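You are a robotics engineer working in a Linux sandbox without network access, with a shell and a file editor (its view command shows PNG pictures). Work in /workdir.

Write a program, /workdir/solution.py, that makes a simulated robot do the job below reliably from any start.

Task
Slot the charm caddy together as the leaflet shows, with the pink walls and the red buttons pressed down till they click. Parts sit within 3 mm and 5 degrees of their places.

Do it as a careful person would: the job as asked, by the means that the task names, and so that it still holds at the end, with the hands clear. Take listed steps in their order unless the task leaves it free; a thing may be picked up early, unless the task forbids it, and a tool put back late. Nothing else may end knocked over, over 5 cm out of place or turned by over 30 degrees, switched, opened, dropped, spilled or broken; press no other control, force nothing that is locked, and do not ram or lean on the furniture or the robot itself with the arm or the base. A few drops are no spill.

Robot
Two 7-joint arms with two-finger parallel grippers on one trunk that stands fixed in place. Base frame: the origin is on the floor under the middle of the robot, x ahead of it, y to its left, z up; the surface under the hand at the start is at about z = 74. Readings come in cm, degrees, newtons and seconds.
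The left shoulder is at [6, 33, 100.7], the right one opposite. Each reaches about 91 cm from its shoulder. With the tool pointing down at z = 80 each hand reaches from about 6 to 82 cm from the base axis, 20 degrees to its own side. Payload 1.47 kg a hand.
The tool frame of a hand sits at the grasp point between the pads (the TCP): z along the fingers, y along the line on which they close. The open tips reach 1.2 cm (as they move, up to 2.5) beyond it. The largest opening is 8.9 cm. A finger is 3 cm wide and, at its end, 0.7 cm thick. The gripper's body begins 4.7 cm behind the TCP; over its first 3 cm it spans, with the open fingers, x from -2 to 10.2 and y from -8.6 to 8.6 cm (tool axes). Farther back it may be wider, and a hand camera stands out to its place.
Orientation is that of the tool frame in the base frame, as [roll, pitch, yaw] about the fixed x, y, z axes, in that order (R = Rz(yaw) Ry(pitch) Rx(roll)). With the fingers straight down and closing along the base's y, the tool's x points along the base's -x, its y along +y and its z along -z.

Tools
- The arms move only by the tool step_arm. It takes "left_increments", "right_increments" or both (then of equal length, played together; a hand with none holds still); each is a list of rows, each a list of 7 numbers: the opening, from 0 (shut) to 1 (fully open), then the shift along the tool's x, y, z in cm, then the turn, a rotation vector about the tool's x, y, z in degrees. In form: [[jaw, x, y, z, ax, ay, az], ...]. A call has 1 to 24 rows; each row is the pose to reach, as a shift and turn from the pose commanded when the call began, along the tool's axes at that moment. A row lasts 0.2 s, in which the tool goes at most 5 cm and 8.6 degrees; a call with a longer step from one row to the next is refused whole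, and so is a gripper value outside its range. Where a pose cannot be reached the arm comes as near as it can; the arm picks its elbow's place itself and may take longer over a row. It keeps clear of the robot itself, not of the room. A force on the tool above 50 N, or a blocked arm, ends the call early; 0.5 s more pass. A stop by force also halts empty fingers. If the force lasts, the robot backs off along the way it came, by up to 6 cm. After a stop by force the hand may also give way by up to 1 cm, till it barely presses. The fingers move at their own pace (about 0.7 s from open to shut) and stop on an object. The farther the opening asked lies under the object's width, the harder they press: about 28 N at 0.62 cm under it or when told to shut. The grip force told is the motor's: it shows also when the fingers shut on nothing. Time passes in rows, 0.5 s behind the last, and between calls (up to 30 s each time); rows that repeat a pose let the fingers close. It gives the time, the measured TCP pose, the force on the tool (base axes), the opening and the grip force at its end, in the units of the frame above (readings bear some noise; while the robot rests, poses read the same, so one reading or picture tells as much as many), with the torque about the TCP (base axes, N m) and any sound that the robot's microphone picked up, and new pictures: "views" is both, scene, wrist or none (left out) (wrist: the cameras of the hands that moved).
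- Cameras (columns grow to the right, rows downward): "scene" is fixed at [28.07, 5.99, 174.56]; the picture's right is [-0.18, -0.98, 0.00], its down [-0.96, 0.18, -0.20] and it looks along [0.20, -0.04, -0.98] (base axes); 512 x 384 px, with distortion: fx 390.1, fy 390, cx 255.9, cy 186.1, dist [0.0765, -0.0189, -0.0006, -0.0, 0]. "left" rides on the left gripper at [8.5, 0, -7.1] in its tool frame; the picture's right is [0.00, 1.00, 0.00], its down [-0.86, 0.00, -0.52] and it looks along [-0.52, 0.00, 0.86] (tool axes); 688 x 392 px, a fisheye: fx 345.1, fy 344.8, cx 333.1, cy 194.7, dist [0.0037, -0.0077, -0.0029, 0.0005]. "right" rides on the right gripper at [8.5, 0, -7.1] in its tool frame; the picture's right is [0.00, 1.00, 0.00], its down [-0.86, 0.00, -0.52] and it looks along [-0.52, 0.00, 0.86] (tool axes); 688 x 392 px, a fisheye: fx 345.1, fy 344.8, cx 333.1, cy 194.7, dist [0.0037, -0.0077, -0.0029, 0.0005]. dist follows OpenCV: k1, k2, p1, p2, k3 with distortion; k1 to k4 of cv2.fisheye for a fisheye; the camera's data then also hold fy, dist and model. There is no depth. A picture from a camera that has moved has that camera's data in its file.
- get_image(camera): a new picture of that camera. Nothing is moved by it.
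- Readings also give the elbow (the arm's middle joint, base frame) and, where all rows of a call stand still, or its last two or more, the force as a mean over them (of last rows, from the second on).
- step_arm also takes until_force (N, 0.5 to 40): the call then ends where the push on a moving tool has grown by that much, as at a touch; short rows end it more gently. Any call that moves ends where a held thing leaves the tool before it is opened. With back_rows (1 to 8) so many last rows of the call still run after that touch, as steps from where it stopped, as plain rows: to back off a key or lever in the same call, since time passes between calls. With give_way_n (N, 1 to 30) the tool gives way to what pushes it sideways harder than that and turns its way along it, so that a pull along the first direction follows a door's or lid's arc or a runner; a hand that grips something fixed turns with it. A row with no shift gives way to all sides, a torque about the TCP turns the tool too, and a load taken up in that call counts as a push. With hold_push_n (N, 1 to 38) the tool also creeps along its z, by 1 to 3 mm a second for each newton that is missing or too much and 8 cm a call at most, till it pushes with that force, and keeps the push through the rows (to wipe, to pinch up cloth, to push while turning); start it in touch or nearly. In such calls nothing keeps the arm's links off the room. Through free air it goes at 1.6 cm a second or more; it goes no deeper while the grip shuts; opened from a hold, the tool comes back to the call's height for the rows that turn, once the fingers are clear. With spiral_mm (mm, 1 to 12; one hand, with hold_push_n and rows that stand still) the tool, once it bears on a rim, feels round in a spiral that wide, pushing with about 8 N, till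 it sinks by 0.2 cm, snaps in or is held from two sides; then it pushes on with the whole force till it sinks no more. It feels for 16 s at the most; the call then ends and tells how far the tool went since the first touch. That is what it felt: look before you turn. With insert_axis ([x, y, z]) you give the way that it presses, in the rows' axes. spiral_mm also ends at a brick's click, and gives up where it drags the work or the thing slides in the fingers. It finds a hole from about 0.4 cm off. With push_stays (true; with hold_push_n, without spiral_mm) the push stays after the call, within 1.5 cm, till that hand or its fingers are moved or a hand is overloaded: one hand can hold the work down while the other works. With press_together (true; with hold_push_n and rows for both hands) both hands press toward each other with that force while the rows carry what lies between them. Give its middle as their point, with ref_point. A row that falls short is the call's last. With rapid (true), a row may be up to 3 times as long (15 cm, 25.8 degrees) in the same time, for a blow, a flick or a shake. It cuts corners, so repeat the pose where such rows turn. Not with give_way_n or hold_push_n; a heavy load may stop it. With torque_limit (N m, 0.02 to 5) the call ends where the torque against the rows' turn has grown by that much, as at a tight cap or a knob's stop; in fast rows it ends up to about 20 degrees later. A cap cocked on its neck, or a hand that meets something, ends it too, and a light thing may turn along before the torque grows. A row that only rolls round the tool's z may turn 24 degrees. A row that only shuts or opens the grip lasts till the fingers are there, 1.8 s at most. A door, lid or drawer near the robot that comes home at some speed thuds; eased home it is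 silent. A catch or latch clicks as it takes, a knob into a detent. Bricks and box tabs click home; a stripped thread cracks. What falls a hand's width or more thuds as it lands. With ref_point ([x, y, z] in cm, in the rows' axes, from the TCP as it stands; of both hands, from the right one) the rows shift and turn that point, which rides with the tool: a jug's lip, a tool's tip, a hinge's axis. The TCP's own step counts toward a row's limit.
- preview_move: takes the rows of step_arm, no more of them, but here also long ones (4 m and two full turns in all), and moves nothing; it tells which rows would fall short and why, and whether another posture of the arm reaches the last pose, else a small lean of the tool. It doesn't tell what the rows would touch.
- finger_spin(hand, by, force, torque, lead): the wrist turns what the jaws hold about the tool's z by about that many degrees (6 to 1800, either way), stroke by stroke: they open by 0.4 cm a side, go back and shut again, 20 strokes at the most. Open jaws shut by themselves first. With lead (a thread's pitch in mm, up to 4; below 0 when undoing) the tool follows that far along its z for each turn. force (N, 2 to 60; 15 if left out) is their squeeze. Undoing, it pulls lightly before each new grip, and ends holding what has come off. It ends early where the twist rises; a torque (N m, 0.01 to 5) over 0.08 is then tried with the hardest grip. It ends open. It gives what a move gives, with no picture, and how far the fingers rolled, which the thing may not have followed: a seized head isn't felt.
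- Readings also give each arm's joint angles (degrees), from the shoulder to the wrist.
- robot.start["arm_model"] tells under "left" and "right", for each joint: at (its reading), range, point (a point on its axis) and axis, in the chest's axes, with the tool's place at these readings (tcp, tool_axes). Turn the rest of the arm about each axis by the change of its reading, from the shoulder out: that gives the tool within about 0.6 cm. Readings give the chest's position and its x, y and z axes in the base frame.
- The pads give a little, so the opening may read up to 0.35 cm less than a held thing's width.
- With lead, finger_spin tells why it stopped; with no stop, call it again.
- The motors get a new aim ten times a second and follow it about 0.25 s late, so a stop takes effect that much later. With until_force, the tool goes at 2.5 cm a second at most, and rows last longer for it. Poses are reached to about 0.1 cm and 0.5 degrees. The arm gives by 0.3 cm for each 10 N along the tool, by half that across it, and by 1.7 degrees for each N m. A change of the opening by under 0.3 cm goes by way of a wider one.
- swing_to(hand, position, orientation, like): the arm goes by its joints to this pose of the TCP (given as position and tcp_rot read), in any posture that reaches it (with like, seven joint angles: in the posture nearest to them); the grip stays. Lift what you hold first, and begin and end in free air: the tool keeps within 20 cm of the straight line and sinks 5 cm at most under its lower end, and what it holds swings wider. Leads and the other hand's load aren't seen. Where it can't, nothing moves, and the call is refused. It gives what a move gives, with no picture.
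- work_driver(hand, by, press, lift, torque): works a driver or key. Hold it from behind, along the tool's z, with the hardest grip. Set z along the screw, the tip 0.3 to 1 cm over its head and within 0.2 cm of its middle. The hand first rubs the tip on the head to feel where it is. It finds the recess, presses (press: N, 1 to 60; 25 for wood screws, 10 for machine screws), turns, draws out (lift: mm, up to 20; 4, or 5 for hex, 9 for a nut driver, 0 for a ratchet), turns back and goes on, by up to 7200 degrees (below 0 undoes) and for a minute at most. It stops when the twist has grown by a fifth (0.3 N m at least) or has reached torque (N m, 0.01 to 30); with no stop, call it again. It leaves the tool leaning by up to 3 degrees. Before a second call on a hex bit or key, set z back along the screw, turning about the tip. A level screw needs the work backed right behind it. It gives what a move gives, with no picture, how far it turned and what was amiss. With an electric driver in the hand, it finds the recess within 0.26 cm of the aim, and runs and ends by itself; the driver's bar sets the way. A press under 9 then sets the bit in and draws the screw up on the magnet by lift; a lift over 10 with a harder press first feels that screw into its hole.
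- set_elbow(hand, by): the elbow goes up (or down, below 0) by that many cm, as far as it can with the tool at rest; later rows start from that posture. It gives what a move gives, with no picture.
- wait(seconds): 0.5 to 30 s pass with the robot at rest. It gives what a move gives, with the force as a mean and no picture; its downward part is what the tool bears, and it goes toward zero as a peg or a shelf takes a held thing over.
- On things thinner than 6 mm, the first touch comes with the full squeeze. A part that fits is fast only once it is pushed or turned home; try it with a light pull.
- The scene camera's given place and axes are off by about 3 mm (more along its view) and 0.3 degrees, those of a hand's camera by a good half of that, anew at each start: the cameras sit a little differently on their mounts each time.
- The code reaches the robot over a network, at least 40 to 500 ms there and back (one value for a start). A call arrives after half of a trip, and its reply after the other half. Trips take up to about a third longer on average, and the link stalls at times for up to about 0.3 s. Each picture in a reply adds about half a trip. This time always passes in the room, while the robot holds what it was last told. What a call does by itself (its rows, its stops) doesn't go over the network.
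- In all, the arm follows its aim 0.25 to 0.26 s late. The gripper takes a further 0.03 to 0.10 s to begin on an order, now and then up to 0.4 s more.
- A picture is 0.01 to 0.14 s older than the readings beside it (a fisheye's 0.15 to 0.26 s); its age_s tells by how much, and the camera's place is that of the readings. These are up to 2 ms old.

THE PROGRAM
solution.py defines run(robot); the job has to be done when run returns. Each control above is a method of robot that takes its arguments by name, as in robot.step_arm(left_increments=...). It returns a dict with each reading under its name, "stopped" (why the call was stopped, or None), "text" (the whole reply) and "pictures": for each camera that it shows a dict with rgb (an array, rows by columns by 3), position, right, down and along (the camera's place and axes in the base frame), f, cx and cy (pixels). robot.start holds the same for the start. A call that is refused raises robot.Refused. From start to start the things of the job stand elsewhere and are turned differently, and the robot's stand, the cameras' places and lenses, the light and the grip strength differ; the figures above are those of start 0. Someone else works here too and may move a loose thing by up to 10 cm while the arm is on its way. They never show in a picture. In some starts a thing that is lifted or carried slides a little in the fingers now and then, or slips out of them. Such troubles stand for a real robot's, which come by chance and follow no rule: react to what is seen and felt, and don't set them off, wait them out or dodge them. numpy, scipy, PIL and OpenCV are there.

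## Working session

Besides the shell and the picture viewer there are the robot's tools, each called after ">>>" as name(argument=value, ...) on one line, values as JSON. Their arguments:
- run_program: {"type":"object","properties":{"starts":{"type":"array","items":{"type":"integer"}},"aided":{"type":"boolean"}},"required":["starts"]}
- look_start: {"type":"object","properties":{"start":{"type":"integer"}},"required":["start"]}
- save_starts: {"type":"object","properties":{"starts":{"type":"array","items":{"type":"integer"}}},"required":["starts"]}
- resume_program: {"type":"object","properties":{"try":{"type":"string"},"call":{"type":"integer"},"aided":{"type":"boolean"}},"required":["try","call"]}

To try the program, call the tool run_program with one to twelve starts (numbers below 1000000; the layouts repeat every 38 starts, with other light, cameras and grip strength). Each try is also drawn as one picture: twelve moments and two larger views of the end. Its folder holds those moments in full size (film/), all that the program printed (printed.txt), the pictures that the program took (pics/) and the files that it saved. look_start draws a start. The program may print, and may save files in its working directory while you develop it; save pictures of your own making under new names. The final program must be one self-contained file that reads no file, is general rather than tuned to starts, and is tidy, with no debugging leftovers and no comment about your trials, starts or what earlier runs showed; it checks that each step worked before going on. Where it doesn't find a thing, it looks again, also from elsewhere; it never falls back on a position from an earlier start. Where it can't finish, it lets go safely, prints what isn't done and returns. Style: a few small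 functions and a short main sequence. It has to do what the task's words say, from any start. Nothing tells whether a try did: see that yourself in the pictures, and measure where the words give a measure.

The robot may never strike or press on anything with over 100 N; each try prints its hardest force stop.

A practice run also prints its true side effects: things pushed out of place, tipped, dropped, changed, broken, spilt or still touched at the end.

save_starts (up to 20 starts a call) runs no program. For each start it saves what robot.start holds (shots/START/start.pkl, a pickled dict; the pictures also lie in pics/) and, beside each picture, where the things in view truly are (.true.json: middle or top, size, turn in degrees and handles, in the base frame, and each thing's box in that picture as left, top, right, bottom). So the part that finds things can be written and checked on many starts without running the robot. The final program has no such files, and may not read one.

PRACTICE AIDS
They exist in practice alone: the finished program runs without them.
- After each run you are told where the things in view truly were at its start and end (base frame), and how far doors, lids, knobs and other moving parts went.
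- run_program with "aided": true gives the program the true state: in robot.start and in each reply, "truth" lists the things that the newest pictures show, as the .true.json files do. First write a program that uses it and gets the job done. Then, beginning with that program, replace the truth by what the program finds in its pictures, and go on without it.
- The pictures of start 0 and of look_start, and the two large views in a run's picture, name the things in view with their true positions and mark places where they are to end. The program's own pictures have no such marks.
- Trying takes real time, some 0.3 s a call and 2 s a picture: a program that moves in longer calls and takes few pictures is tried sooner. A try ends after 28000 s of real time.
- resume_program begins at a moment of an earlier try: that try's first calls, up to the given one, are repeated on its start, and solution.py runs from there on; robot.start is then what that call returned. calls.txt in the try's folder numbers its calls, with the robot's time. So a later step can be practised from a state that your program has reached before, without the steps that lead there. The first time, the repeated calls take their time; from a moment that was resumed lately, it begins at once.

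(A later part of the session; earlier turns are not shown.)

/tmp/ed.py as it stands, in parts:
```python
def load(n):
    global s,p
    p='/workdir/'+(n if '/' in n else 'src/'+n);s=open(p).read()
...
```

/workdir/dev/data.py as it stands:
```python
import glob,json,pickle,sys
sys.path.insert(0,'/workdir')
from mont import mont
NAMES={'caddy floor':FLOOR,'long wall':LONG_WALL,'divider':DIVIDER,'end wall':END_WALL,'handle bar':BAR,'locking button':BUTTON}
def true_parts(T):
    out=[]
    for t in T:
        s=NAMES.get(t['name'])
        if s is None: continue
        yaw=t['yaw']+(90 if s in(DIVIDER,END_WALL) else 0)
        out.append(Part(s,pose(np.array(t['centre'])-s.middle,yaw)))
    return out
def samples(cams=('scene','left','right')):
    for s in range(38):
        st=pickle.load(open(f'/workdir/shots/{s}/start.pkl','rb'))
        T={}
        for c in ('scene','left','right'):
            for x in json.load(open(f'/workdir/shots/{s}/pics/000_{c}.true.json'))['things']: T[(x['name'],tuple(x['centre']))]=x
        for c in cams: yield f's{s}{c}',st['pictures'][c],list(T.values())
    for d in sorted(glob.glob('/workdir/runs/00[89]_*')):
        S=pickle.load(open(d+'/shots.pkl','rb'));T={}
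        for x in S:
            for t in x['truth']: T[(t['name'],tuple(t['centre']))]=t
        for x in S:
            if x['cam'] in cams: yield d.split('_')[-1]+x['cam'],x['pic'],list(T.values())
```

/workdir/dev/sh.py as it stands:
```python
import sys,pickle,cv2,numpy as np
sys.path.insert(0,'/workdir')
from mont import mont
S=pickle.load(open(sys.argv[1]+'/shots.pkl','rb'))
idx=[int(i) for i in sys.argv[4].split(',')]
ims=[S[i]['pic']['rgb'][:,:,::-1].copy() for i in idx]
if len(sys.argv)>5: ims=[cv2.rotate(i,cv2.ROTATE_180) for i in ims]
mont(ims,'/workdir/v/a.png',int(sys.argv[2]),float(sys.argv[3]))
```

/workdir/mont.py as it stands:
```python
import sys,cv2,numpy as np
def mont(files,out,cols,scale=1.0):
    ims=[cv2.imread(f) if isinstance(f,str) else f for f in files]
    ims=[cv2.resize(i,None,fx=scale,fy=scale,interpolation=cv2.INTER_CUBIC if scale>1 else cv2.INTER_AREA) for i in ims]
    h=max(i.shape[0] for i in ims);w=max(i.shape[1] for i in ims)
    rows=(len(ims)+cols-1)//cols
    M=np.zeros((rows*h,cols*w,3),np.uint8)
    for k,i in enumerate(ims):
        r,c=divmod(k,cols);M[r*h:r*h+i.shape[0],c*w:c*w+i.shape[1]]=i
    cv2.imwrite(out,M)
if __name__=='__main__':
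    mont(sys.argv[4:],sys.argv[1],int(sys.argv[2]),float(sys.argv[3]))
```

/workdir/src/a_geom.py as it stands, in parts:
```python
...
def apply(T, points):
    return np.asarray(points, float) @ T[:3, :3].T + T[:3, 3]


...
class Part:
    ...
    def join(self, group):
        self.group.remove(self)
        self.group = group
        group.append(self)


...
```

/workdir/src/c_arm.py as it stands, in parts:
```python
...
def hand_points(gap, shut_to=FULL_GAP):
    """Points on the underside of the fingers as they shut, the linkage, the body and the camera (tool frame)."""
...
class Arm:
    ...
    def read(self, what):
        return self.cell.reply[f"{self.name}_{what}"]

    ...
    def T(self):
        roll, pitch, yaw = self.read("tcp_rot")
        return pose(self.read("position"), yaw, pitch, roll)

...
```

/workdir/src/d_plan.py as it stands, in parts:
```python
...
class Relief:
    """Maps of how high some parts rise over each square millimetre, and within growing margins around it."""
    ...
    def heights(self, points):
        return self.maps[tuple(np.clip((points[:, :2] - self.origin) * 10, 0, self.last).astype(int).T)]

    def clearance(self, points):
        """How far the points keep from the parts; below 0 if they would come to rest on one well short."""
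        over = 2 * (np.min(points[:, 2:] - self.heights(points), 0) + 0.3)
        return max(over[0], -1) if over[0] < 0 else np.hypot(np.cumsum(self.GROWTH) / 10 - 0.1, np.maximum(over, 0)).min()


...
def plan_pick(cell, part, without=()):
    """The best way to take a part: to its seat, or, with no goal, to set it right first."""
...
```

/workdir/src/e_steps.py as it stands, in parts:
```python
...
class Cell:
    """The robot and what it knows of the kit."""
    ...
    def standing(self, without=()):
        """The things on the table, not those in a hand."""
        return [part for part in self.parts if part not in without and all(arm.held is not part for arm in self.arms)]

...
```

```bash
cd /workdir && cat src/b_vision.py; cat dev/inject.py dev/x_all.py; cat dev/lg.sh dev/sum.sh dev/rec.sh
```

```text
# ---------------------------------------------------------------- seeing

HUES = {"red": (0, 10, 0.25), "yellow": (49, 9, 0.42), "green": (125, 28, 0.14),
        "teal": (178, 20, 0.16), "blue": (224, 20, 0.22), "pink": (334, 15, 0.16)}
WORK_AREA = np.array([[26.0, -52.0], [92.0, 56.0]])


class View:
    """A picture with its camera; mount corrects the camera's given pose."""

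    def __init__(self, picture, mount=None):
        self.picture = picture
        self.given = pose(picture["position"])
        self.given[:3, :3] = np.transpose([picture[k] for k in ("right", "down", "along")])
        self.camera = self.given if mount is None else self.given @ mount
        rgb = picture["rgb"].astype(np.float32) / 255
        value = rgb.max(2)
        grey = rgb[(value > 0.25) & (value < 0.96) & (np.ptp(rgb, axis=2) < 0.2 * value)]
        if len(grey) > 500:
            rgb /= np.median(grey / grey.mean(1, keepdims=True), 0)
        self.hue, self.saturation, self.value = cv2.split(cv2.cvtColor(rgb, cv2.COLOR_RGB2HSV))
        self.size = np.array(self.hue.shape[::-1])
        self.ignored = np.zeros(self.hue.shape, np.uint8)
        self._chroma = {}

    def project(self, points, camera=None):
        p, k = self.picture, self.picture["dist"]
        local = apply(inv(self.camera if camera is None else camera), points)
        r = norm(local[..., :2]) + 1e-9
        t = np.arctan2(r, local[..., 2])
        if p["model"] == "fisheye":
            t = np.minimum(t, 1.6)
            radius = t * np.polyval([k[3], k[2], k[1], k[0], 1], t * t)
        else:
            t = np.tan(np.minimum(t, 0.95))
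            radius = t * np.polyval([k[4], k[1], k[0], 1], t * t)
        return local[..., :2] * (radius / r)[..., None] * [p["f"], p["fy"]] + [p["cx"], p["cy"]]

    def on_plane(self, pixel, z):
        """Where a pixel's ray meets the level z."""
        p = self.picture
        offset = (np.asarray(pixel) - [p["cx"], p["cy"]]) / [p["f"], p["fy"]]
        t = np.linspace(0, 1.4, 60)
        rays = np.stack([np.sin(t), 0 * t, np.cos(t)], 1)
        t = np.interp(norm(offset), (self.project(rays, np.eye(4))[:, 0] - p["cx"]) / p["f"], t)
        ray = self.camera[:3, :3] @ np.append(unit(offset) * np.sin(t), np.cos(t))
        return self.camera[:3, 3] + ray * (z - self.camera[2, 3]) / min(ray[2], -1e-3)

    def shows(self, pixels, margin=2):
        return np.all((pixels >= margin) & (pixels < self.size - 1 - margin), axis=-1)

    def chroma(self, colour):
        """How strongly each pixel has one of the kit's colours."""
        if colour not in self._chroma:
            hue, width, _ = HUES[colour]
            off = np.abs((self.hue - hue + 180) % 360 - 180)
            self._chroma[colour] = np.clip((width - off) / 5 + 0.5, 0, 1) * self.saturation * self.value
        return self._chroma[colour]

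    def mask(self, colour):
        return self.chroma(colour) > np.maximum(0.06, HUES[colour][2] * self.value)

    def outline(self, parts):
        """The pixels that the parts cover."""
        image = np.zeros(self.hue.shape, np.uint8)
        for part in parts:
            faces = []
            for sign in (1, -1):
                rings = [apply(part.T, ring + sign * part.shape.half) for ring in part.shape.rings]
                rings = [np.maximum(ring, [-np.inf, -np.inf, part.above]) for ring in rings]
                faces.append([np.rint(self.project(ring) * 8).astype(np.int32) for ring in rings])
                cv2.fillPoly(image, faces[-1], 1, shift=3)
            for a, b in zip(*faces):
                for quad in np.stack([a, np.roll(a, 1, 0), np.roll(b, 1, 0), b], 1):
                    cv2.fillConvexPoly(image, quad, 1, shift=3)
        return image

    def ignoring(self, parts):
        """The same view, without the edges on and around some parts."""
        view = copy(self)
        view.ignored = cv2.dilate(self.outline(parts), np.ones((5, 5)))
        return view

    def edges(self, part, reach):
        """Points of a part's silhouette, the pixels where its colour ends near them, and the normals there."""
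        shape, local = part.shape, apply(inv(part.T), self.camera[:3, 3])
        sight = local - shape.points
        rim = np.sum(sight * shape.faces_a, 1) * np.sum(sight * shape.faces_b, 1) < 0
        points = apply(part.T, shape.points)
        pixels = self.project(points)
        rim &= self.shows(pixels, 4) & (points[:, 2] > part.above)
        points, pixels = points[rim], pixels[rim]
        if not len(points):
            return points, pixels, pixels

        def seen(direction):
            return self.project(points + 0.02 * direction[rim] @ part.T[:3, :3].T) - pixels

        normals = unit(seen(shape.tangents))[:, ::-1] * [1, -1]
        normals *= np.sign(np.sum(normals * seen(shape.faces_a + shape.faces_b), 1))[:, None]
        steps = np.arange(-reach - 2, reach + 2.1, 0.5)
        line = (pixels[:, None] + normals[:, None] * steps[:, None]).astype(np.float32)
        profile = cv2.remap(self.chroma(shape.colour), line, None, cv2.INTER_LINEAR, borderMode=cv2.BORDER_REPLICATE)
        inside, outside = profile[:, :-8], profile[:, 8:]
        fall = profile[:, 3:-5] - profile[:, 5:-3]
        merit = fall / (inside + 0.05) * (inside > 0.07) * (outside < 0.35 * inside)
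        merit *= np.exp(-0.5 * (steps[4:-4] / reach) ** 2)
        best, rows = merit.argmax(1), np.arange(len(points))
        window = profile[rows[:, None], best[:, None] + np.arange(9)]
        share = np.clip((window - window[:, -1:]) / (window[:, :1] - window[:, -1:] + 1e-6), 0, 1)
        offset = steps[best] + 0.5 * (share.sum(1) - 0.5)
        pixels = pixels + normals * offset[:, None]
        good = (merit[rows, best] > 0.08) & (ndimage.map_coordinates(self.ignored, pixels.T[::-1], order=0) == 0)
        return points[good], pixels[good], normals[good]


def coloured(parts, colour=None):
    return [part for part in parts if part.shape.colour and colour in (None, part.shape.colour)]


def rim_of(view, parts):
    """The parts' pixels and a thin band around them."""
    body = view.outline(parts)
    width = int(np.clip(np.sqrt(body.sum()) / 10, 2, 6))
    band = cv2.dilate(body, np.ones((3, 3)), iterations=width + 1) - cv2.dilate(body, np.ones((3, 3)))
    return body > 0, band > 0


def match(parts, view, others=()):
    """Near 1 where the view shows the parts as posed; None if they are hidden."""
    counts = np.zeros(5)
    for colour in {part.shape.colour for part in coloured(parts)}:
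        lead, mask = coloured(parts, colour), view.mask(colour)
        body, band = rim_of(view, lead)
        clear = (view.value > 0.16) & (view.outline([p for p in coloured([*parts, *others]) if p not in lead]) == 0)
        clear = (clear | body & mask) & (view.ignored == 0)
        counts += [np.sum(area) for area in (body, body & clear, body & clear & mask, band & clear, band & clear & mask)]
    whole, inside, inside_hits, outside, outside_hits = counts
    if inside < max(12, 0.2 * whole) or not outside:
        return None
    return inside_hits / inside - outside_hits / outside


def edge_gaps(found, reach, motion, mount=None):
    """How far, in pixels, the model's edges lie from those found in the pictures; stray ones count for less."""
    gaps = np.concatenate([
        np.sum((view.project(apply(motion, points), None if mount is None else view.given @ mount) - pixels) * normals, 1)
        for view, points, pixels, normals in found])
    scale = max(0.6, reach / 3)
    return scale * np.sign(gaps) * np.sqrt(np.log1p((gaps / scale) ** 2))


LEVEL = (30, 30, 0, 0, 0, 90)


def fit(parts, views, reaches=(10, 5, 2.5, 2), play=LEVEL):
    """Move the parts as one until their edges lie on the pictures' edges; returns how many do.

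    play: how far they may shift along and turn about the first part's axes.
    """
    free = np.flatnonzero(play[:5] if parts[0].shape is BUTTON else play)
    spread, moved, close = np.array(play, float)[free], np.zeros(len(free)), 0
    for reach in reaches:
        frame = parts[0].T
        found = [(view, *view.edges(part, reach)) for view in views for part in coloured(parts)]
        if sum(len(item[1]) for item in found) < 10:
            return 0

        def motion(values):
            return frame @ twist(values @ np.eye(6)[free]) @ inv(frame)

        result = least_squares(lambda x: np.append(edge_gaps(found, reach, motion(x)), (moved + x) / spread),
                               0 * moved, max_nfev=15, ftol=1e-4)
        moved, close = moved + result.x, int(np.sum(np.abs(result.fun[:-len(free)]) < 0.7))
        move_group(parts, motion(result.x))
    return close


def fit_mount(parts, views):
    """Find how a hand's camera sits from several views of the same parts; also returns the share of edges that agree."""
    mount = np.zeros(6)
    for reach in (12, 6, 3, 2, 2):
        frame = parts[0].T
        found = [(view, *view.edges(part, reach)) for view in views for part in coloured(parts)]

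        def motion(x):
            return frame @ pose((x[6], x[7], 0), x[8]) @ inv(frame)

        result = least_squares(lambda x: np.append(edge_gaps(found, reach, motion(x), twist(x)) + x[9], x[:6] / 0.1),
                               np.append(mount, np.zeros(4)), max_nfev=20, ftol=1e-4)
        mount = result.x[:6]
        move_group(parts, motion(result.x))
        for view in views:
            view.camera = view.given @ twist(mount)
    return twist(mount), np.mean(np.abs(result.fun) < 0.7)


def search(group, view):
    """Look for a group all over a view; returns the motions that may take it there."""
    trial = copies(group)
    shape = group[0].shape
    lead = coloured(trial, shape.colour)
    middle = np.mean([part.place for part in lead], 0)
    level = (max(lead[0].above, middle[2]) + middle[2] + shape.height) / 2
    mask = view.mask(shape.colour)
    _, _, stats, centres = cv2.connectedComponentsWithStats(mask.astype(np.uint8))
    found = []

    def put(place, yaw):
        for part, real in zip(trial, group):
            part.T = pose(place * [1, 1, 0], yaw) @ shifted(real.T, -middle * [1, 1, 0])

    for area, centre in zip(stats[1:, 4], centres[1:]):
        seed = view.on_plane(centre, level)
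        if area < 10 or np.any(seed[:2] < WORK_AREA[0]) or np.any(seed[:2] > WORK_AREA[1]):
            continue
        put(seed, 0)
        if not 0.08 < area / (view.outline(lead).sum() + 1) < 8:
            continue
        guesses = []
        for yaw in [0] if shape is BUTTON else range(-84, 90, 12):
            put(seed, yaw)
            body, band = rim_of(view, lead)
            if not body.any() or not band.any():
                continue
            x, y, w, h = cv2.boundingRect((body | band).astype(np.uint8))
            kernel = (body / body.sum() - band / band.sum())[y:y + h, x:x + w].astype(np.float32)
            pad = max(w, h) // 2
            window = np.pad(mask, pad)[y:y + h + 2 * pad, x:x + w + 2 * pad].astype(np.float32)
            _, merit, _, at = cv2.minMaxLoc(cv2.matchTemplate(window, kernel, cv2.TM_CCORR))
            guesses.append((merit, view.on_plane(centre + at - pad, level), yaw))
        merit, place, yaw = max(guesses, key=lambda guess: guess[0], default=(0, None, 0))
        if merit > 0.25:
            put(place, yaw)
            scale = 25 / max(25, norm(place - view.camera[:3, 3]))
            fit(trial, [view], (2 + round(12 * scale), 2 + round(4 * scale), 2))
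            found.append(trial[0].T @ inv(group[0].T))
    return found


def find(group, views, others=(), taken=()):
    """Put a group where the views together show it best, away from taken places; False if they don't show it."""
    best, best_merit = None, 0.45
    for motion in [motion for view in views for motion in search(group, view)]:
        trial = copies(group, motion)
        if any(norm(trial[0].place[:2] - place[:2]) < 1.5 for place in taken):
            continue
        merits = []
        for view in views:
            seen = copies(trial)
            fit(seen, [view], (4, 2), (0.5, 0.5, 0, 0, 0, 2))
            merits.append(match(seen, view, others))
        merits = sorted(merit for merit in merits if merit is not None)[-2:]
        merit = np.sum(merits) / (len(merits) + 0.15) if merits else 0
        if merit > best_merit:
            best, best_merit = motion, merit
    if best is not None:
        move_group(group, best)
        fit(group, views, (4, 2))
    return best is not None


def likely_poses(shape, views, near, rng):
    """Poses near a place in which a part would fill its colour's patches, from a random search."""
    images = [np.where(view.ignored, 0.4, view.mask(shape.colour)) for view in views]

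    def seen(points):
        return sum(ndimage.map_coordinates(image, np.moveaxis(view.project(points), -1, 0)[::-1], order=0, cval=0.4)
                   for view, image in zip(views, images))

    grid = np.mgrid[-24:24:0.8, -24:24:0.8, 0.4:15:0.8].reshape(3, -1).T + [*near[:2], TABLE]
    votes = seen(grid)
    weights = np.exp(1.5 * votes) * (votes >= 0.6 * votes.max())
    places = rng.choice(grid, 9000, p=weights / weights.sum())
    rolls = rng.choice([0, 45, 90, 90, 135] if shape.standing else [0], len(places))
    turns = Rotation.from_euler("xz", np.stack([rolls, rng.uniform(0, 360, len(places))], 1), degrees=True)
    rim = rng.permutation(len(shape.points))[:50]
    outline = (shape.points[rim] - shape.middle) * (shape.half == 0)
    for spread in (1.0, 0.8, 0.6, 0.4, 0.25, 0.15):
        probes = outline + np.multiply.outer([-1, 1], shape.faces_a[rim]) * min(0.35 + spread, shape.height / 2)
        values = seen(np.einsum("nij,skj->nski", turns.as_matrix(), probes) + places[:, None, None]).mean(2)
        best = np.argsort(values[:, 1] - values[:, 0])[:round(60 * spread)]
        found = [twist([*place, *turn]) @ pose(-shape.middle)
                 for place, turn in zip(places[best], turns[best].as_rotvec(degrees=True))]
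        best = np.repeat(best, 2000 // len(best))
        steps = rng.normal(size=(len(best), 6)) * rng.uniform(0, spread, (len(best), 1)) * tumble(shape)
        places, turns = places[best] + steps[:, :3] / 2, turns[best] * Rotation.from_rotvec(steps[:, 3:] / 2, degrees=True)
    return found


def tumble(shape):
    """How far a fallen part's pose is in doubt."""
    return 3, 3, 3, 30 * shape.standing, 30 * (shape is not BUTTON), 30


def in_rack(part, others):
    return any(not rack.shape.colour and np.all(np.abs(apply(inv(rack.T), part.middle)[:2]) < rack.shape.extent)
               for rack in others)


def find_fallen(part, views, others, near):
    """Put a part that may lie anyhow where the views show it; False if they don't."""
    views = [view.ignoring(coloured(others, part.shape.colour)) for view in views]
    best, best_merit, rng = None, 0.5, np.random.default_rng(0)
    for T in [part.T] + [T for _ in range(2) for T in likely_poses(part.shape, views, near, rng)[::4]]:
        trial = Part(part.shape, T)
        trial.above = TABLE + 3 if trial.shape.standing and T[2, 2] > 0.6 and in_rack(trial, others) else 0
        fit([trial], views, (8, 4, 2), tumble(part.shape))
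        merits = sorted(merit for merit in (match([trial], view, others) for view in views) if merit is not None)
        merits = merits[len(merits) // 3:]
        if sum(merits) / (len(merits) + 0.3) > best_merit and trial.middle[2] > TABLE - 0.5:
            best, best_merit = trial, sum(merits) / (len(merits) + 0.3)
    if best:
        part.T, part.above = best.T, best.above
    return best is not None


def hollowness(button, views):
    """How much darker than its rim the middle of a button's foot looks; None if no view shows the foot."""
    ring = np.array([(np.cos(a), np.sin(a), 0) for a in np.radians(range(0, 360, 30))])
    contrasts = []
    for view in views:
        inner, outer = [view.project(apply(button.T, np.vstack([r * ring for r in radii])))
                        for radii in ((0.1, 0.25), (0.6, 0.75))]
        if unit(button.place - view.camera[:3, 3]) @ button.T[:3, 2] > 0.35 and view.shows(outer).all():
            inner, outer = [ndimage.map_coordinates(view.value, pixels.T[::-1], order=1) for pixels in (inner, outer)]
            contrasts.append(1 - np.percentile(inner, 30) / (np.median(outer) + 0.01))
    return np.median(contrasts) if contrasts else None


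def read_attitude(button, views):
    """Tell from close views whether a button stands, lies on its side or lies on its head."""
    trials = [Part(BUTTON, pose(button.middle, yaw, 0, roll) @ pose(-BUTTON.middle))
              for yaw, roll in [(0, 0)] + [(yaw, 90) for yaw in range(0, 180, 10)]]
    best = max(trials, key=lambda trial: fit([trial], views, (4, 2), (1, 1, 1, 0, 0, 0)) * (1.1 if trial.upright else 1))
    ends = [best, Part(BUTTON, best.T @ pose(2 * BUTTON.middle, roll=180))]
    contrasts = [hollowness(end, views) for end in ends]
    button.T = ends[np.argmax([0.2 if contrast is None else contrast for contrast in contrasts])].T


# ---- test rig: let go of the held part on purpose after some path length
import random
INJ = dict(at=None, gone=0.0, rng=None, plan=lambda part: None)
_close0 = close_on
def close_on(arm, part, *a):
    r = _close0(arm, part, *a)
    if r:
        if INJ['rng'] is None: INJ['rng'] = random.Random(int(1000 * arm.cell.robot.start['left_position'][0]) + SEED)
        part.count = getattr(part, 'count', 0) + 1
        INJ['at'], INJ['gone'] = INJ['plan'](part), 0.0
        P('inject at', INJ['at'])
    return r
_call1 = Cell.call
def _c1(self, control, **a):
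    for arm in self.arms:
        rows = a.get(arm.name + '_increments')
        if rows and arm.held and INJ['at'] is not None:
            last = np.zeros(3)
            for k, row in enumerate(rows):
                INJ['gone'] += norm(np.array(row[1:4]) - last); last = np.array(row[1:4])
                if INJ['gone'] > INJ['at']:
                    for r in rows[max(0, k - 1):]: r[0] = (arm.read('finger_gap') + 0.7) / FULL_GAP
                    rows[:] = (rows[:k + 2] + [rows[min(k + 1, len(rows) - 1)]] * 2)[:24]
                    INJ['at'] = None
                    break
    _call1(self, control, **a)
Cell.call = _c1

SEED = 1
def _plan(part):
    seen = INJ.setdefault('seen', [])
    if part.shape in seen or part.shape not in WHICH: return None
    seen.append(part.shape)
    return INJ['rng'].uniform(7, 30)
INJ['plan'] = _plan
WHICH = [LONG_WALL, DIVIDER, END_WALL, BAR, BUTTON]
#!/bin/sh
# lg.sh run from to [j]
awk -v a=$2 -v b=$3 '{t=$1+0} t>=a && t<=b' runs/$1/log.txt | if [ -z "$4" ]; then sed 's/J \[[^]]*\]//'; else cat; fi | sed "s/{'until_force': \([0-9]*\)}/u\1/; s/STOP(the force on the tool changed by as much)/TOUCH/; s/  */ /g" | cut -c1-190
#!/bin/sh
for r in "$@"; do echo "== $r: $(grep -E '< insert' $r/log.txt | awk '{printf "%.2f ", $NF}') snaps $(grep -c " snap" $r/log.txt) seen $(grep -E "^ *[0-9.]+ +match " $r/log.txt | awk '{printf "%.2f ", $NF}')"; grep -E "DROPPED|STUCK|swing_to|> locate|< confirm False|SLID|Not finished|NONE|> refind|put_back|< press|grip False|take_aim False|Trouble|e[1-9][0-9.]*/.*SHORT" $r/log.txt | sed 's/J \[[^]]*\]//; s/  */ /g; s/ERR\[floor.*//' | cut -c1-150; done
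#!/bin/sh
for r in "$@"; do echo "== $r"; grep -E "DROPPED|STUCK|swing_to|< locate|< confirm False|Not finished|> refind|grip False|take_aim False|Error|> set_right|make_room|< hand_over|> set_down|< insert (None|[1-9])|< press" $r/log.txt | sed 's/J \[[^]]*\]//; s/  */ /g; s/stopped in.*//; s/above.*ERR\[/E[/; s/ERR\[.*False//' | cut -c1-110; done
```

```bash
cd /workdir && cp -r src src_v5 && cat dev/debug.py | head -120; dev/lg.sh 016_start13 84 96
```

```text
# ---- development wrappers
import pickle, time, sys
np.set_printoptions(precision=2, suppress=True, linewidth=200)
SHOTS = []
CELL = []
DEPTH = [0]
NAMES = {'caddy floor': FLOOR, 'long wall': LONG_WALL, 'divider': DIVIDER, 'end wall': END_WALL, 'handle bar': BAR, 'locking button': BUTTON}
TRUTH = [None]
def P(*a): print('%6.1f' % CELL[0].reply['clock'] + '  ' * DEPTH[0], *a, flush=True)
def desc(T): return '%s y%.1f' % (T[:3, 3], yaw_of(T))
def terr(part):
    T = [t for t in (TRUTH[0] or []) if NAMES.get(t['name']) is part.shape]
    if not T: return ''
    c = apply(part.T, part.shape.middle)
    t = min(T, key=lambda t: norm(t['centre'] - c))
    d = part.T[:3, :3].T @ (c - t['centre'])
    dy = (yaw_of(part.T) - t['yaw'] - (90 if part.shape in (DIVIDER, END_WALL) else 0) + 90) % 180 - 90
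    return 'ERR[%s %s %.1f tilt%s]' % (part.shape.name, d, 0 if part.shape is BUTTON else dy, t['tilt'])
def _wrap(name, after=None):
    f = globals()[name]
    def g(*a, **k):
        P('>', name, *[x.name if isinstance(x, (Arm, Shape)) else x.shape.name if isinstance(x, Part) else '' for x in a]); DEPTH[0] += 1
        try: r = f(*a, **k)
        finally: DEPTH[0] -= 1
        if after: P('<', name, after(r, *a))
        return r
    globals()[name] = g
def _post(name, after):
    f = globals()[name]
    def g(*a, **k):
        r = f(*a, **k); m = after(r, *a)
        if m is not None: P(name, m)
        return r
    globals()[name] = g
_init = Cell.__init__
def _i(self, robot): CELL.append(self); _init(self, robot)
Cell.__init__ = _i
def _pic(self, camera):
    self.call('get_image', camera=camera); r = self.reply; p = r['pictures'][camera]
    TRUTH[0] = r.get('truth')
    SHOTS.append(dict(tag='', cam=camera, pic=p, truth=r.get('truth'), clock=self.reply['clock'],
        parts=[(q.shape.name, q.T.copy(), q.above) for q in self.parts], placed=[self.parts.index(q) for q in self.floor.group],
        arms=[dict(T=a.T, mount=a.mount, held=a.held and self.parts.index(a.held), grip=a.grip, gap=a.read('finger_gap')) for a in self.arms], racks=[q.T for q in self.parts if not q.shape.colour]))
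    P('pic', len(SHOTS) - 1, camera, herr(self))
    return p
def herr(c): return ''.join(' held ' + terr(p) for p in c.carried())
Cell.picture = _pic
def tr(c):
    TRUTH[0] = c.reply.get('truth'); return herr(c)
_play = Arm.play
def _p(self, poses, **o):
    n0 = len(self.cell.sounds)
    try: _play(self, poses, **o)
    except Dropped: P('DROPPED', self.T[:3, 3], self.cell.reply['stopped'], self.cell.reply.get('heard')); raise
    r = self.cell.reply; miss = inv(poses[-1]) @ self.T
    e, ea = norm(miss[:3, 3]), norm(turn_of(miss))
    flag = ('STOP(%s)' % r['stopped'][:90].split(': ', 1)[-1][:40] if r['stopped'] else 'SHORT' if e > 0.5 or ea > 1.5 else '')
    P('.', self.name[0], len(poses), self.T[:3, 3], 'y%.0f' % yaw_of(self.T), 'e%.2f/%.1f' % (e, ea), 'F', self.read('force'), 'g%.2f' % self.read('finger_gap'), 'J', np.round(self.read('joint angles')).astype(int), o or '', flag, self.cell.sounds[n0:], tr(self.cell))
    return r['stopped']
Arm.play = _p
_wrap('survey', lambda r, c, g: [(p.shape.name, desc(p.T), terr(p)) for p in c.parts])
_wrap('calibrate', lambda r, c, a: (a.mount[:3, 3], turn_of(a.mount), terr(c.floor)))
for n in ('slide', 'refind', 'install', 'bring_rack', 'return_rack', 'bring_floor'): _wrap(n)
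_wrap('take_aim', lambda r, c, a, p, *x: str(r) + terr(p))
_wrap('press', lambda r, *a: r[1])
_wrap('confirm', lambda r, *a: r)
_post('travel', lambda r, *a: None if r else 'STUCK')
_post('match', lambda r, p, *a: str(r) if sys._getframe(2).f_code.co_name == 'confirm' else None)
_post('grip', lambda r, *a: str(r))
_wrap('set_down'); _wrap('set_right'); _wrap('make_room', lambda r, *a: r); _wrap('hand_over', lambda r, *a: r)
_wrap('locate', lambda r, c, p, *a: '%s up %s above %s %s' % (p.middle, p.T[:3, 2], p.above, terr(p)))
_post('find_fallen', lambda r, p, *a: '%s %s tilt %.0f %s' % (r, p.middle, np.degrees(np.arccos(p.T[2, 2])), terr(p)))
_post('hollowness', lambda r, *a: str(r))
_post('free_place', lambda r, c, a, *x: desc(r) + ' tool ' + desc(r @ inv(a.grip)) + ' room %.1f' % room(pose(r[:3, 3], yaw_of(r))[None], a.held.shape, c.obstacles())[0])
_post('meeting', lambda r, c, g: 'giver %s taker %s lean %.0f' % (desc(r[0] @ inv(g.grip)), desc(r[0] @ r[1].T), lean_of(r[1].T)))
_post('lower', lambda r, *a: '%.2f' % r)
_post('lookout', lambda r, c, a, p: desc(r) + ' facing %.2f apart %.0f' % (abs(unit(r[:2, 2]) @ p[:2, 1]), norm(a.footprint(r)[:, None] - c.other(a).footprint(c.other(a).T)).min()))
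_mg = measure_grip
def measure_grip(cell, arm, *v):
    g = arm.grip; _mg(cell, arm, *v); d = inv(g) @ arm.grip
    P('measure_grip', 'SLID %s %s' % (d[:3, 3], turn_of(d)) if norm(d - np.eye(4), None) > 1e-6 else 'same', herr(cell), terr(cell.floor))
_call = Cell.call
def _c(self, control, **a):
    _call(self, control, **a)
    if control in ('set_elbow', 'swing_to'): P(control, a['hand'], self.reply[a['hand'] + '_joint angles'], self.reply['stopped'])
    if control == 'wait': P(control, self.reply.get('left_mean force'), self.reply.get('right_mean force'))
    if control == 'get_image' and not SHOTS: P(sorted(self.robot.get_image(camera='scene')))
Cell.call = _c
_wrap('insert', lambda r, *a: r)
_post('choose', lambda r, c, p, *a: 'none' if r.arm is None else '%s %s cost %.1f lean %.0f open %.1f at %s in part %s goal %s' % (p.shape.name, r.arm.name, r.cost, lean_of(p.T @ r.grasp.T), r.grasp.opening, desc(p.T @ r.grasp.T), r.grasp.T[:3, 3], desc(r.goal @ r.grasp.T)))
_post('floor_goal', lambda r, c: desc(c.floor.T) + ' -> ' + desc(r) + ' cost %s' % floor_cost(c, np.array([c.floor.T, r])))
_post('fit_mount', lambda r, *a: 'agree %.2f' % r[1])
_post('sighting', lambda r, c, a, g, *x: ('match %.2f ' % match(g, r, c.standing(g) + c.carried()) if r else 'NONE ') + desc(g[0].T) + ' ' + ' '.join(terr(p) for p in g[:2]))
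_run = run
def run(robot):
    t = time.process_time()
    try: _run(robot)
    finally:
        pickle.dump(SHOTS, open('shots.pkl', 'wb')); print('cpu %.0f s, pictures %d' % (time.process_time() - t, len(SHOTS)))
 85.1 . l 2 [58.32 31.23 80.47] y89 e0.00/0.5 F [-0.5, -0.8, -0.1] g0.59 
 85.1 inject at 17.626570014327953
 86.9 . l 6 [58.38 31.29 83.75] y89 e0.29/0.0 F [-0.6, -0.1, -0.7] g0.59 held ERR[long wall [-0.05 -0.02 0.03] 0.0 tilt0]
 86.9 grip True
 86.9 > insert left 
 89.0 . l 7 [58.21 31.28 90.75] y89 e0.17/0.0 F [-0.4, 0.1, -0.8] g0.59 held ERR[long wall [-0.04 0.01 -0.07] 0.0 tilt0]
 90.9 . l 11 [60.45 20.58 90.49] y90 e13.76/0.2 F [0.6, 0.3, 0.4] g1.28 SHORT held ERR[long wall [10.6 -2.82 10.05] 0.7 tilt0]
 90.9 travel STUCK
 94.5 DROPPED [ 32.15 42. 103.44] None None
 95.8 . l 2 [ 32.15 41.99 103.44] y121 e0.01/0.0 F [0.0, 0.2, 0.3] g2.43 
```

```bash
cd /workdir && ls runs | tail -12; dev/rec.sh runs/016_start12 | head -30; ls runs/016_start12; grep -n "pic " runs/016_start12/log.txt | sed -n 18,40p | cut -c1-100
```

```text
014_start5
014_start6
014_start7
014_start8
015_start12
015_start13
015_start14
015_start15
016_start12
016_start13
016_start14
016_start15
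== runs/016_start12
 136.7 travel STUCK
 140.6 DROPPED [ 31.99 42.14 103.02] None thud
 239.6 < locate [71.23 32.34 78.29] up [0.88 0.05 0.48] E[long wall [-0.06 -0.11 -0.03] 0.5 tilt61]
 271.1 grip False
 303.1 < locate [71.37 32.58 77.86] up [0.41 0.01 0.91] E[long wall [-0.01 -0.03 -0.14] 0.5 tilt24]
 303.1 > make_room long wall
 303.1 < make_room False
 323.2 grip False
 355.4 < locate [71.2 32.55 77.36] up [0.35 0.01 0.94] E[long wall [-0.04 0.05 -0.71] 0.4 tilt24]
 355.4 > make_room long wall
 355.4 < make_room False
 379.5 grip False
 414.1 < locate [71.33 32.61 77.81] up [0.45 0.01 0.89] E[long wall [ 0.01 -0.02 -0.21] -0.5 tilt27]
 414.1 > make_room long wall
 414.1 < make_room False
 439.4 grip False
 472.4 < locate [71.44 32.6 77.93] up [0.45 0.01 0.89] E[long wall [-0. -0.07 -0.05] -0.2 tilt27]
 472.4 > make_room long wall
 472.4 < make_room False
 497.9 grip False
 531.1 < locate [71.39 32.56 77.98] up [0.43 0.01 0.9 ] E[long wall [-0.04 -0. -0.02] -0.3 tilt27]
 531.1 > make_room long wall
 531.1 < make_room False
 557.5 grip False
 590.3 < locate [71.45 32.59 77.94] up [0.45 0.01 0.89] E[long wall [-0.01 0.02 -0.08] -0.2 tilt27]
 590.3 > make_room long wall
 590.3 < make_room False
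 615.2 grip False
 646.5 < locate [71.41 32.6 77.81] up [0.46 0.01 0.89] E[long wall [ 0.01 -0.01 -0.21] -0.1 tilt27]
calls.txt
film
film.png
log.txt
pics
printed.txt
shots.pkl
solution.py
103: 189.4     pic 17 right 
106: 195.1     pic 18 scene 
108: 199.4     pic 19 left 
112: 209.1     pic 20 right 
114: 213.8     pic 21 scene 
118: 227.9     pic 22 left 
120: 232.8     pic 23 left 
123: 239.6     pic 24 left 
141: 275.4     pic 25 left 
143: 280.5     pic 26 left 
145: 285.5     pic 27 left 
149: 293.1     pic 28 left 
151: 298.1     pic 29 left 
153: 303.1     pic 30 left 
171: 327.9     pic 31 left 
173: 332.9     pic 32 left 
176: 340.0     pic 33 left 
179: 345.4     pic 34 left 
181: 350.4     pic 35 left 
183: 355.4     pic 36 left 
202: 386.5     pic 37 left 
204: 391.5     pic 38 left 
206: 396.5     pic 39 left 
```

```bash
cd /workdir && python3 dev/sh.py runs/016_start12 3 0.8 22,23,24,28,29,30 && dev/lg.sh 016_start12 239 272 | cut -c1-150
```

```text
 239.6 set_elbow left [-167.2, -37.9, 158.2, 78.5, 14.2, 66.3, 108.9] None
 239.6 pic 24 left 
 239.6 find_fallen True [71.23 32.34 78.29] tilt 61 ERR[long wall [-0.06 -0.11 -0.03] 0.5 tilt61]
 239.6 < locate [71.23 32.34 78.29] up [0.88 0.05 0.48] above 0 ERR[long wall [-0.06 -0.11 -0.03] 0.5 tilt61]
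 239.6 choose long wall left cost 1506.3 lean 18 open 2.6 at [73.11 27.57 79.15] y93.5 in part [-4.86 0. 4.79] goal [55.68 -3.02 78.89] y65.4
 239.6 choose long wall left cost 17.7 lean 0 open 6.7 at [71.27 38.95 79.44] y93.1 in part [6.6 0.8 3.84] goal [71.27 38.95 79.44] y93.1
 251.2 . l 24 [71.01 38.38 86.44] y122 e0.15/0.4 F [0.2, -0.1, -0.9] g6.66 
 253.2 . l 6 [71.24 39.03 86. ] y93 e0.08/0.3 F [-0.5, -0.7, 0.0] g6.66 
 255.5 . l 4 [71.27 38.9 82.93] y93 e0.05/0.2 F [-0.4, 0.1, -0.7] g6.66 u4 
 257.7 . l 7 [71.23 39. 80.37] y93 e0.09/0.3 F [-0.2, -0.1, -0.2] g6.66 u4 
 260.3 . l 9 [71.37 38.95 78.94] y93 e0.23/0.3 F [0.7, 0.5, 1.0] g6.66 u3 TOUCH 
 261.6 . l 3 [71.37 38.92 79.38] y93 e0.04/0.0 F [-0.5, -0.3, -0.1] g6.66 
 267.6 . l 2 [71.39 38.88 79.59] y93 e0.21/0.2 F [1.4, 0.8, 3.6] g2.13 
 269.2 . l 2 [71.39 38.89 79.4 ] y93 e0.19/0.1 F [0.6, 0.2, -0.1] g6.72 
 271.1 . l 6 [71.4 38.95 82.38] y93 e0.07/0.0 F [-0.6, 0.0, 0.1] g6.72 
 271.1 grip False
 271.1 > locate long wall 
```

View /workdir/v/a.png

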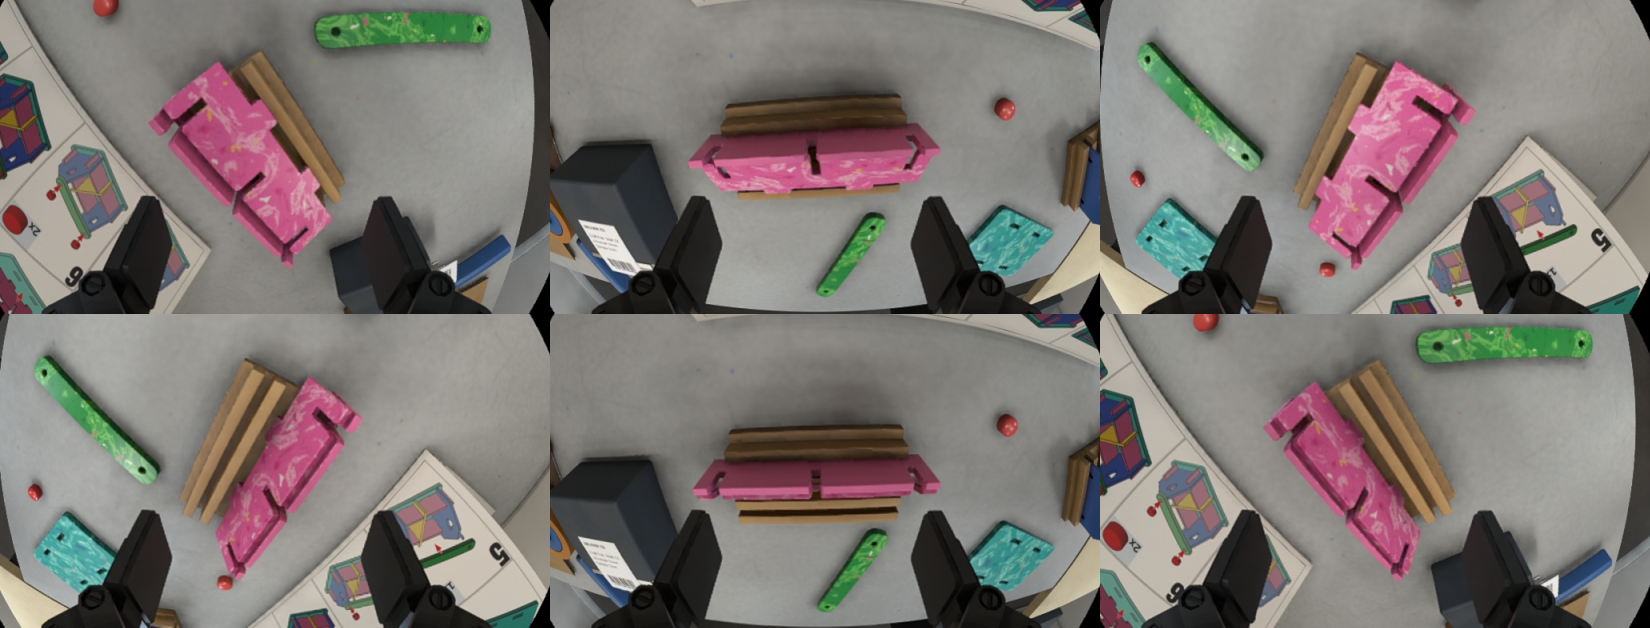

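```bash
cd /workdir && cat dev/t_rec.py dev/lib.py; python3 - <<'E'
import pickle, numpy as np
np.set_printoptions(precision=2, suppress=True, linewidth=200)
S=pickle.load(open('runs/016_start12/shots.pkl','rb'))
for i in (24,25,31):
    print(i,[(n,T[:3,3],round(np.degrees(np.arctan2(-T[0,1],T[1,1])))) for n,T,a in S[i]['parts'][1:4]])
    print([ (t['name'],np.round(t['centre'],2),t['yaw'],t['tilt']) for t in S[i]['truth'] if t['name'] in('long wall',) or 'rack' in t['name']])
E
```

```text
# plans for parts that really fell in earlier runs
__name__='x';exec(open('/workdir/dev/t_plan.py').read())
SH={s.name:s for s in (FLOOR,LONG_WALL,DIVIDER,END_WALL,BAR,BUTTON)}
import re
def d(pl,p): return 'none' if pl.arm is None else '%s cost %.0f lean %.0f open %.1f in %s %s'%(pl.arm.name,pl.cost,lean_of(p.T@pl.grasp.T),pl.grasp.opening,pl.grasp.T[:3,3],'right' if pl.goal is None else (pl.goal-p.T)[:3,3])
for run in sys.argv[1:]:
    S=pickle.load(open(run+'/shots.pkl','rb'));L=open(run+'/log.txt').read().split('\n');last=None
    for k,l in enumerate(L):
        if '< locate' not in l: continue
        mid=np.array(re.search(r'\[(.*?)\]',l).group(1).split(),float)
        if last is not None and norm(mid-last)<1: continue
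        last=mid
        nxt=[x for x in L[k:] if ' pic ' in x]
        if not nxt: continue
        s=S[int(nxt[0].split()[2])];c=Cell(Rb)
        for p,(n,T,ab) in zip(c.parts,s['parts']): p.T,p.above=T,ab
        for j in s['placed'][1:]: c.parts[j].join(c.floor.group)
        p=min(coloured(c.parts),key=lambda p:norm(p.middle-mid))
        if norm(p.middle-mid)>1 or p in c.floor.group: continue
        p.join([]);p.handled=True
        c.back=82;c.bench=cv2.convexHull(np.vstack([c.obstacles()[:,:2],[(40,-20),(40,30)]]).astype(np.float32))
        t0=time.time();pl=plan_pick(c,p)
        print(run[5:],p.shape.name,p.middle,'tilt %.0f'%np.degrees(np.arccos(p.T[2,2])),d(pl,p),'%.0fs'%(time.time()-t0))
        if pl.cost>HOPELESS:
            t0=time.time();nb=neighbour_in_the_way(c,p)
            print('     neighbour',nb and (nb[0].shape.name,nb[0].place,d(nb[1],nb[0])),'drag',d(plan_drag(c,p),p),'%.0fs'%(time.time()-t0))
import glob,pickle,sys
exec(''.join(open(f).read() for f in sorted(glob.glob('/workdir/src/[a-d]_*.py'))));exec(open('/workdir/dev/data.py').read())
np.set_printoptions(precision=2,suppress=True,linewidth=200)
sys.path.insert(0,'/workdir')
from mont import mont
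SH={s.name:s for s in (FLOOR,LONG_WALL,DIVIDER,END_WALL,BAR,BUTTON)}
SH['rack']=LONG_RACK
def view_of(s):
    m={'left':s['arms'][0]['mount'],'right':s['arms'][1]['mount'],'scene':None}[s['cam']]
    return View(s['pic'],m)
def draw(view,parts,reach=2,k=2):
    im=cv2.resize(view.picture['rgb'][:,:,::-1],None,fx=k,fy=k,interpolation=cv2.INTER_CUBIC)
    for p in parts:
        pts,px,n=view.edges(p,reach)
        for a,b in zip(view.project(pts),px):
            cv2.circle(im,tuple(np.rint((a+.5)*k-.5).astype(int)),1,(0,0,255),-1);cv2.circle(im,tuple(np.rint((b+.5)*k-.5).astype(int)),1,(0,255,0),-1)
    return im
24 [('long wall', array([68.84, 32.28, 76.54]), 94), ('long wall', array([73.82, 32.72, 75.2 ]), -87), ('rack', array([71.33, 32.59, 74.  ]), -87)]
[('long wall', array([71.2, 32.4, 78.4]), -87.0, 61), ('long wall', array([74.1, 32.7, 78.2]), -87.0, 5)]
25 [('long wall', array([68.65, 32.2 , 76.88]), 93), ('long wall', array([74.19, 32.68, 75.2 ]), -87), ('rack', array([71.69, 32.54, 74.  ]), -87)]
[('long wall', array([71.4, 32.6, 78. ]), -89.0, 24), ('long wall', array([73. , 32.6, 78.2]), -89.0, 5)]
31 [('long wall', array([70.17, 32.56, 75.17]), 91), ('long wall', array([73.08, 32.65, 75.2 ]), -89), ('rack', array([70.58, 32.59, 74.  ]), -89)]
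[('long wall', array([71.5, 32.6, 78. ]), -89.0, 24), ('long wall', array([73.1, 32.5, 78.2]), -89.0, 4)]
```

```bash
cd /workdir && diff <(cat src/[a-z]_*.py) runs/016_start12/solution.py | grep -v '^>' | head; python3 dev/t_rec.py runs/016_start12 runs/016_start15; cat dev/t_plan.py | head -30
```

```text
1558a1559,1707
016_start12 long wall [71.2 32.3 78.3] tilt 61 left cost 18 lean 0 open 6.7 in [6.6 0.8 3.8] right 0s
016_start15 long wall [52.2  0.  76.8] tilt 0 left cost 0 lean -0 open 2.6 in [0.  0.  5.4] [14.8 10.1  0.2] 0s
016_start15 end wall [64.9  4.1 78.4] tilt 91 left cost 12 lean 0 open 1.7 in [ 1.2  1.7 12.1] right 0s
016_start15 divider [52.   0.1 76.5] tilt 0 left cost 5 lean 20 open 2.6 in [-1.6  0.   5.9] [11.5  8.5  1. ] 1s
016_start15 end wall [73.1 -1.5 75.4] tilt 100 left cost 91 lean -10 open 2.7 in [ 0.5  2.4 12.2] right 0s
     neighbour None drag left cost 1 lean 20 open 0.0 in [1.3 3.1 6.2] [3.8 3.2 0. ] 0s
import time,glob,sys
exec(''.join(open(f).read() for f in sorted(glob.glob('/workdir/src/*.py'))));exec(open('/workdir/dev/data.py').read())
np.set_printoptions(precision=1,suppress=True)
class Rb: start=pickle.load(open('/workdir/shots/0/start.pkl','rb'))
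def make(T):
    c=Cell(Rb);tp=true_parts(T);g=lambda s:[p for p in tp if p.shape is s]
    if len(g(LONG_WALL))<2 or len(g(END_WALL))<2 or len(g(BUTTON))<2 or not g(BAR): return None
    c.floor.T=g(FLOOR)[0].T;c.loose(BAR)[0].T=g(BAR)[0].T
    for a,b in zip(c.loose(BUTTON),g(BUTTON)): a.T=b.T
    for s in (LONG_WALL,END_WALL):
        a,b=g(s)[:2];move_group(c.loose(s)[0].group,pose((a.place+b.place)/2*[1,1,0],yaw_of(a.T)))
    c.back=c.obstacles()[:,0].max()+3
    return c
if __name__=='__main__':
  for n,pic,T in samples(('scene',)):
    if n.startswith('start') or (len(sys.argv)>1 and n[1:-5] not in sys.argv[1:]): continue
    c=make(T)
    if c is None: print(n,'incomplete');continue
    t0=time.time();g=floor_goal(c)
    line='%s (%.0f,%.0f,%.0f)->(%.0f,%.0f,%.0f) %s'%(n[:-5],*c.floor.place[:2],yaw_of(c.floor.T),*g[:2,3],yaw_of(g),floor_cost(c,np.array([c.floor.T,g])))
    c.floor.T=g
    for shape,kind in KINDS.items():
        for _ in kind.seats:
            part=min(c.loose(shape),key=lambda p:norm(p.place-c.floor.place));pl=plan_pick(c,part);g=pl.grasp
            line+=' |%s%s %.0f l%.0f a%.1f o%.1f'%(shape.name[0],pl.arm.name[0],pl.cost,lean_of(g.T),apply(g.T,(0,0,2.5))[0],g.opening)
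            part.T=pl.goal;part.join(c.floor.group)
    print(line,'%.0fs'%(time.time()-t0),flush=True)
```

```bash
cd /workdir && cat > /tmp/q.py <<'E'
__name__='x';exec(open('/workdir/dev/t_plan.py').read())
np.set_printoptions(precision=2,suppress=True,linewidth=200)
S=pickle.load(open('runs/016_start12/shots.pkl','rb'));s=S[25];c=Cell(Rb)
for p,(n,T,ab) in zip(c.parts,s['parts']): p.T,p.above=T,ab
p=c.parts[1];p.join([]);p.handled=True;c.back=82
pl=plan_pick(c,p);T=p.T@pl.grasp.T
pts=apply(T,hand_points(pl.grasp.opening,pl.grasp.width));R=Relief(c.standing([p]))
print(pl.cost,pl.grasp.opening,pl.grasp.width,T,R.clearance(pts))
low=pts[pts[:,2]<78.5];print(np.c_[low,R.heights(low)[:,:2]][np.abs(low[:,1]-39)<0.3])
E
python3 /tmp/q.py
```

```text
17.69 6.7 4.7 [[ 0.05 -1.    0.   71.27]
 [-1.   -0.05 -0.   38.95]
 [ 0.    0.   -1.   79.44]
 [ 0.    0.    0.    1.  ]] 0.19999999999999998
[[68.7  39.11 77.13 77.   77.  ]
 [68.19 39.09 77.25 77.   77.  ]
 [67.67 39.06 77.37  0.   77.  ]
 [67.16 39.03 77.49 77.   77.  ]
 [66.88 39.02 77.96 77.   77.  ]
 [66.61 39.   78.44  0.   77.  ]
 [75.93 38.9  78.44 77.   77.  ]
 [75.65 38.88 77.96  0.   77.  ]
 [75.38 38.87 77.49 77.   77.  ]
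 [74.86 38.84 77.37  0.   77.  ]
 [74.34 38.81 77.25 77.   81.1 ]
 [73.83 38.79 77.13  0.   77.  ]]
```

```bash
cd /workdir && dev/rec.sh runs/016_start15 | cut -c1-130 | head -60
```

```text
== runs/016_start15
 92.8 DROPPED [67.11 9.81 90.71] None None
 124.1 < locate [55.84 29.5 74.94] up [-0.95 -0.17 -0.26] E[long wall [ 0. -0.06 -0.02] 0.1 tilt104]
 124.1 > make_room long wall
 146.5 < make_room True
 177.0 < locate [55.52 28.22 74.24] up [-0.98 -0.18 0. ] E[long wall [-0.02 -0.06 -0.02] -80.2 tilt90]
 198.1 > set_right left
 225.6 < hand_over True
 225.6 > set_down right 
 284.9 < locate [52.2 0.03 76.83] up [ 0. -0. 1.] E[long wall [-0.03 0.01 -0.07] -0.1 tilt0]
 414.7 travel STUCK
 420.1 DROPPED [ 31.75 42.01 102.94] None thud
 455.5 < locate [72.32 -2.66 75.02] up [-0.05 0.99 -0.13] E[divider [-0.02 0.03 0.04] -9.3 tilt100]
 455.5 > make_room divider
 483.4 < make_room True
 523.7 < locate [72.84 -2.01 74.95] up [-0.06 0.96 -0.27] E[divider [0.06 0.07 0.08] -1.7 tilt104]
 523.7 > make_room divider
 523.7 < make_room False
 569.2 < locate [72.82 -1.98 74.94] up [-0.06 0.96 -0.28] E[divider [0.08 0.07 0.11] -0.8 tilt104]
 569.2 > make_room divider
 569.2 < make_room False
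 621.2 < locate [72.58 -2.06 74.32] up [-0.07 1. -0.04] E[divider [0.01 0.02 0.14] -8.4 tilt90]
 621.2 > make_room divider
 646.4 > set_down right 
 658.8 DROPPED [ 52.18 0.02 100.92] None thud
 701.2 < locate [64.88 4.11 78.38] up [-0.46 0.89 -0.02] E[end wall [-0.06 -0.1 0.02] -0.8 tilt92]
 701.2 > make_room divider
 701.2 < make_room False
 725.0 grip False
 766.2 < locate [72.58 -2.03 74.29] up [-0.07 1. -0.05] E[divider [ 0.01 -0.01 0.17] 3.9 tilt90]
 790.1 > set_right right
 811.5 < hand_over True
 811.5 > set_down left 
 867.0 < locate [52.03 0.07 76.47] up [0.01 0.01 1. ] E[divider [ 0.04 0.01 -0.03] -0.2 tilt0]
1016.7 < insert None
1016.7 > set_down left 
1080.8 < locate [51.9 -0.11 76.44] up [-0. 0. 1.] E[divider [-0.08 0.05 -0.06] -0.1 tilt0]
1162.7 < press -0.047762013497518296
1188.5 grip False
1220.7 < locate [66.24 3.42 77.46] up [ 0.04 0.92 -0.38] E[end wall [-0.11 -0.12 -0.02] 0.0 tilt112]
1220.7 > make_room end wall
1252.3 < make_room True
1283.4 < locate [67.64 0.95 77.48] up [ 0.01 0.93 -0.37] E[end wall [-0.1 -0.09 -0. ] -0.9 tilt112]
1283.4 > make_room end wall
1318.3 < make_room True
1351.1 < locate [69.24 -1.53 77.31] up [-0.11 0.97 -0.2 ] E[end wall [0.06 0.01 0.17] -0.5 tilt102]
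1351.1 > make_room end wall
1376.8 < make_room True
1407.7 < locate [69.5 -2.07 76.33] up [-0.27 0.95 -0.17] E[end wall [-0.03 0.06 0.12] -1.3 tilt100]
1407.7 > make_room end wall
1436.9 < make_room True
1471.4 < locate [73.5 -4.57 76.02] up [-0.36 0.89 -0.28] E[end wall [-0.03 0.06 0.11] -2.3 tilt107]
1471.4 > make_room end wall
1497.7 < make_room True
1530.6 < locate [71.81 -2.69 75.79] up [-0.32 0.92 -0.25] E[end wall [-0.04 0.02 0.1 ] -2.1 tilt105]
1530.6 > make_room end wall
1559.2 < make_room True
1593.8 < locate [74.27 -3.55 75.71] up [-0.44 0.87 -0.24] E[end wall [-0.03 0.05 0.14] -1.4 tilt104]
1593.8 > make_room end wall
1623.3 < make_room True
```

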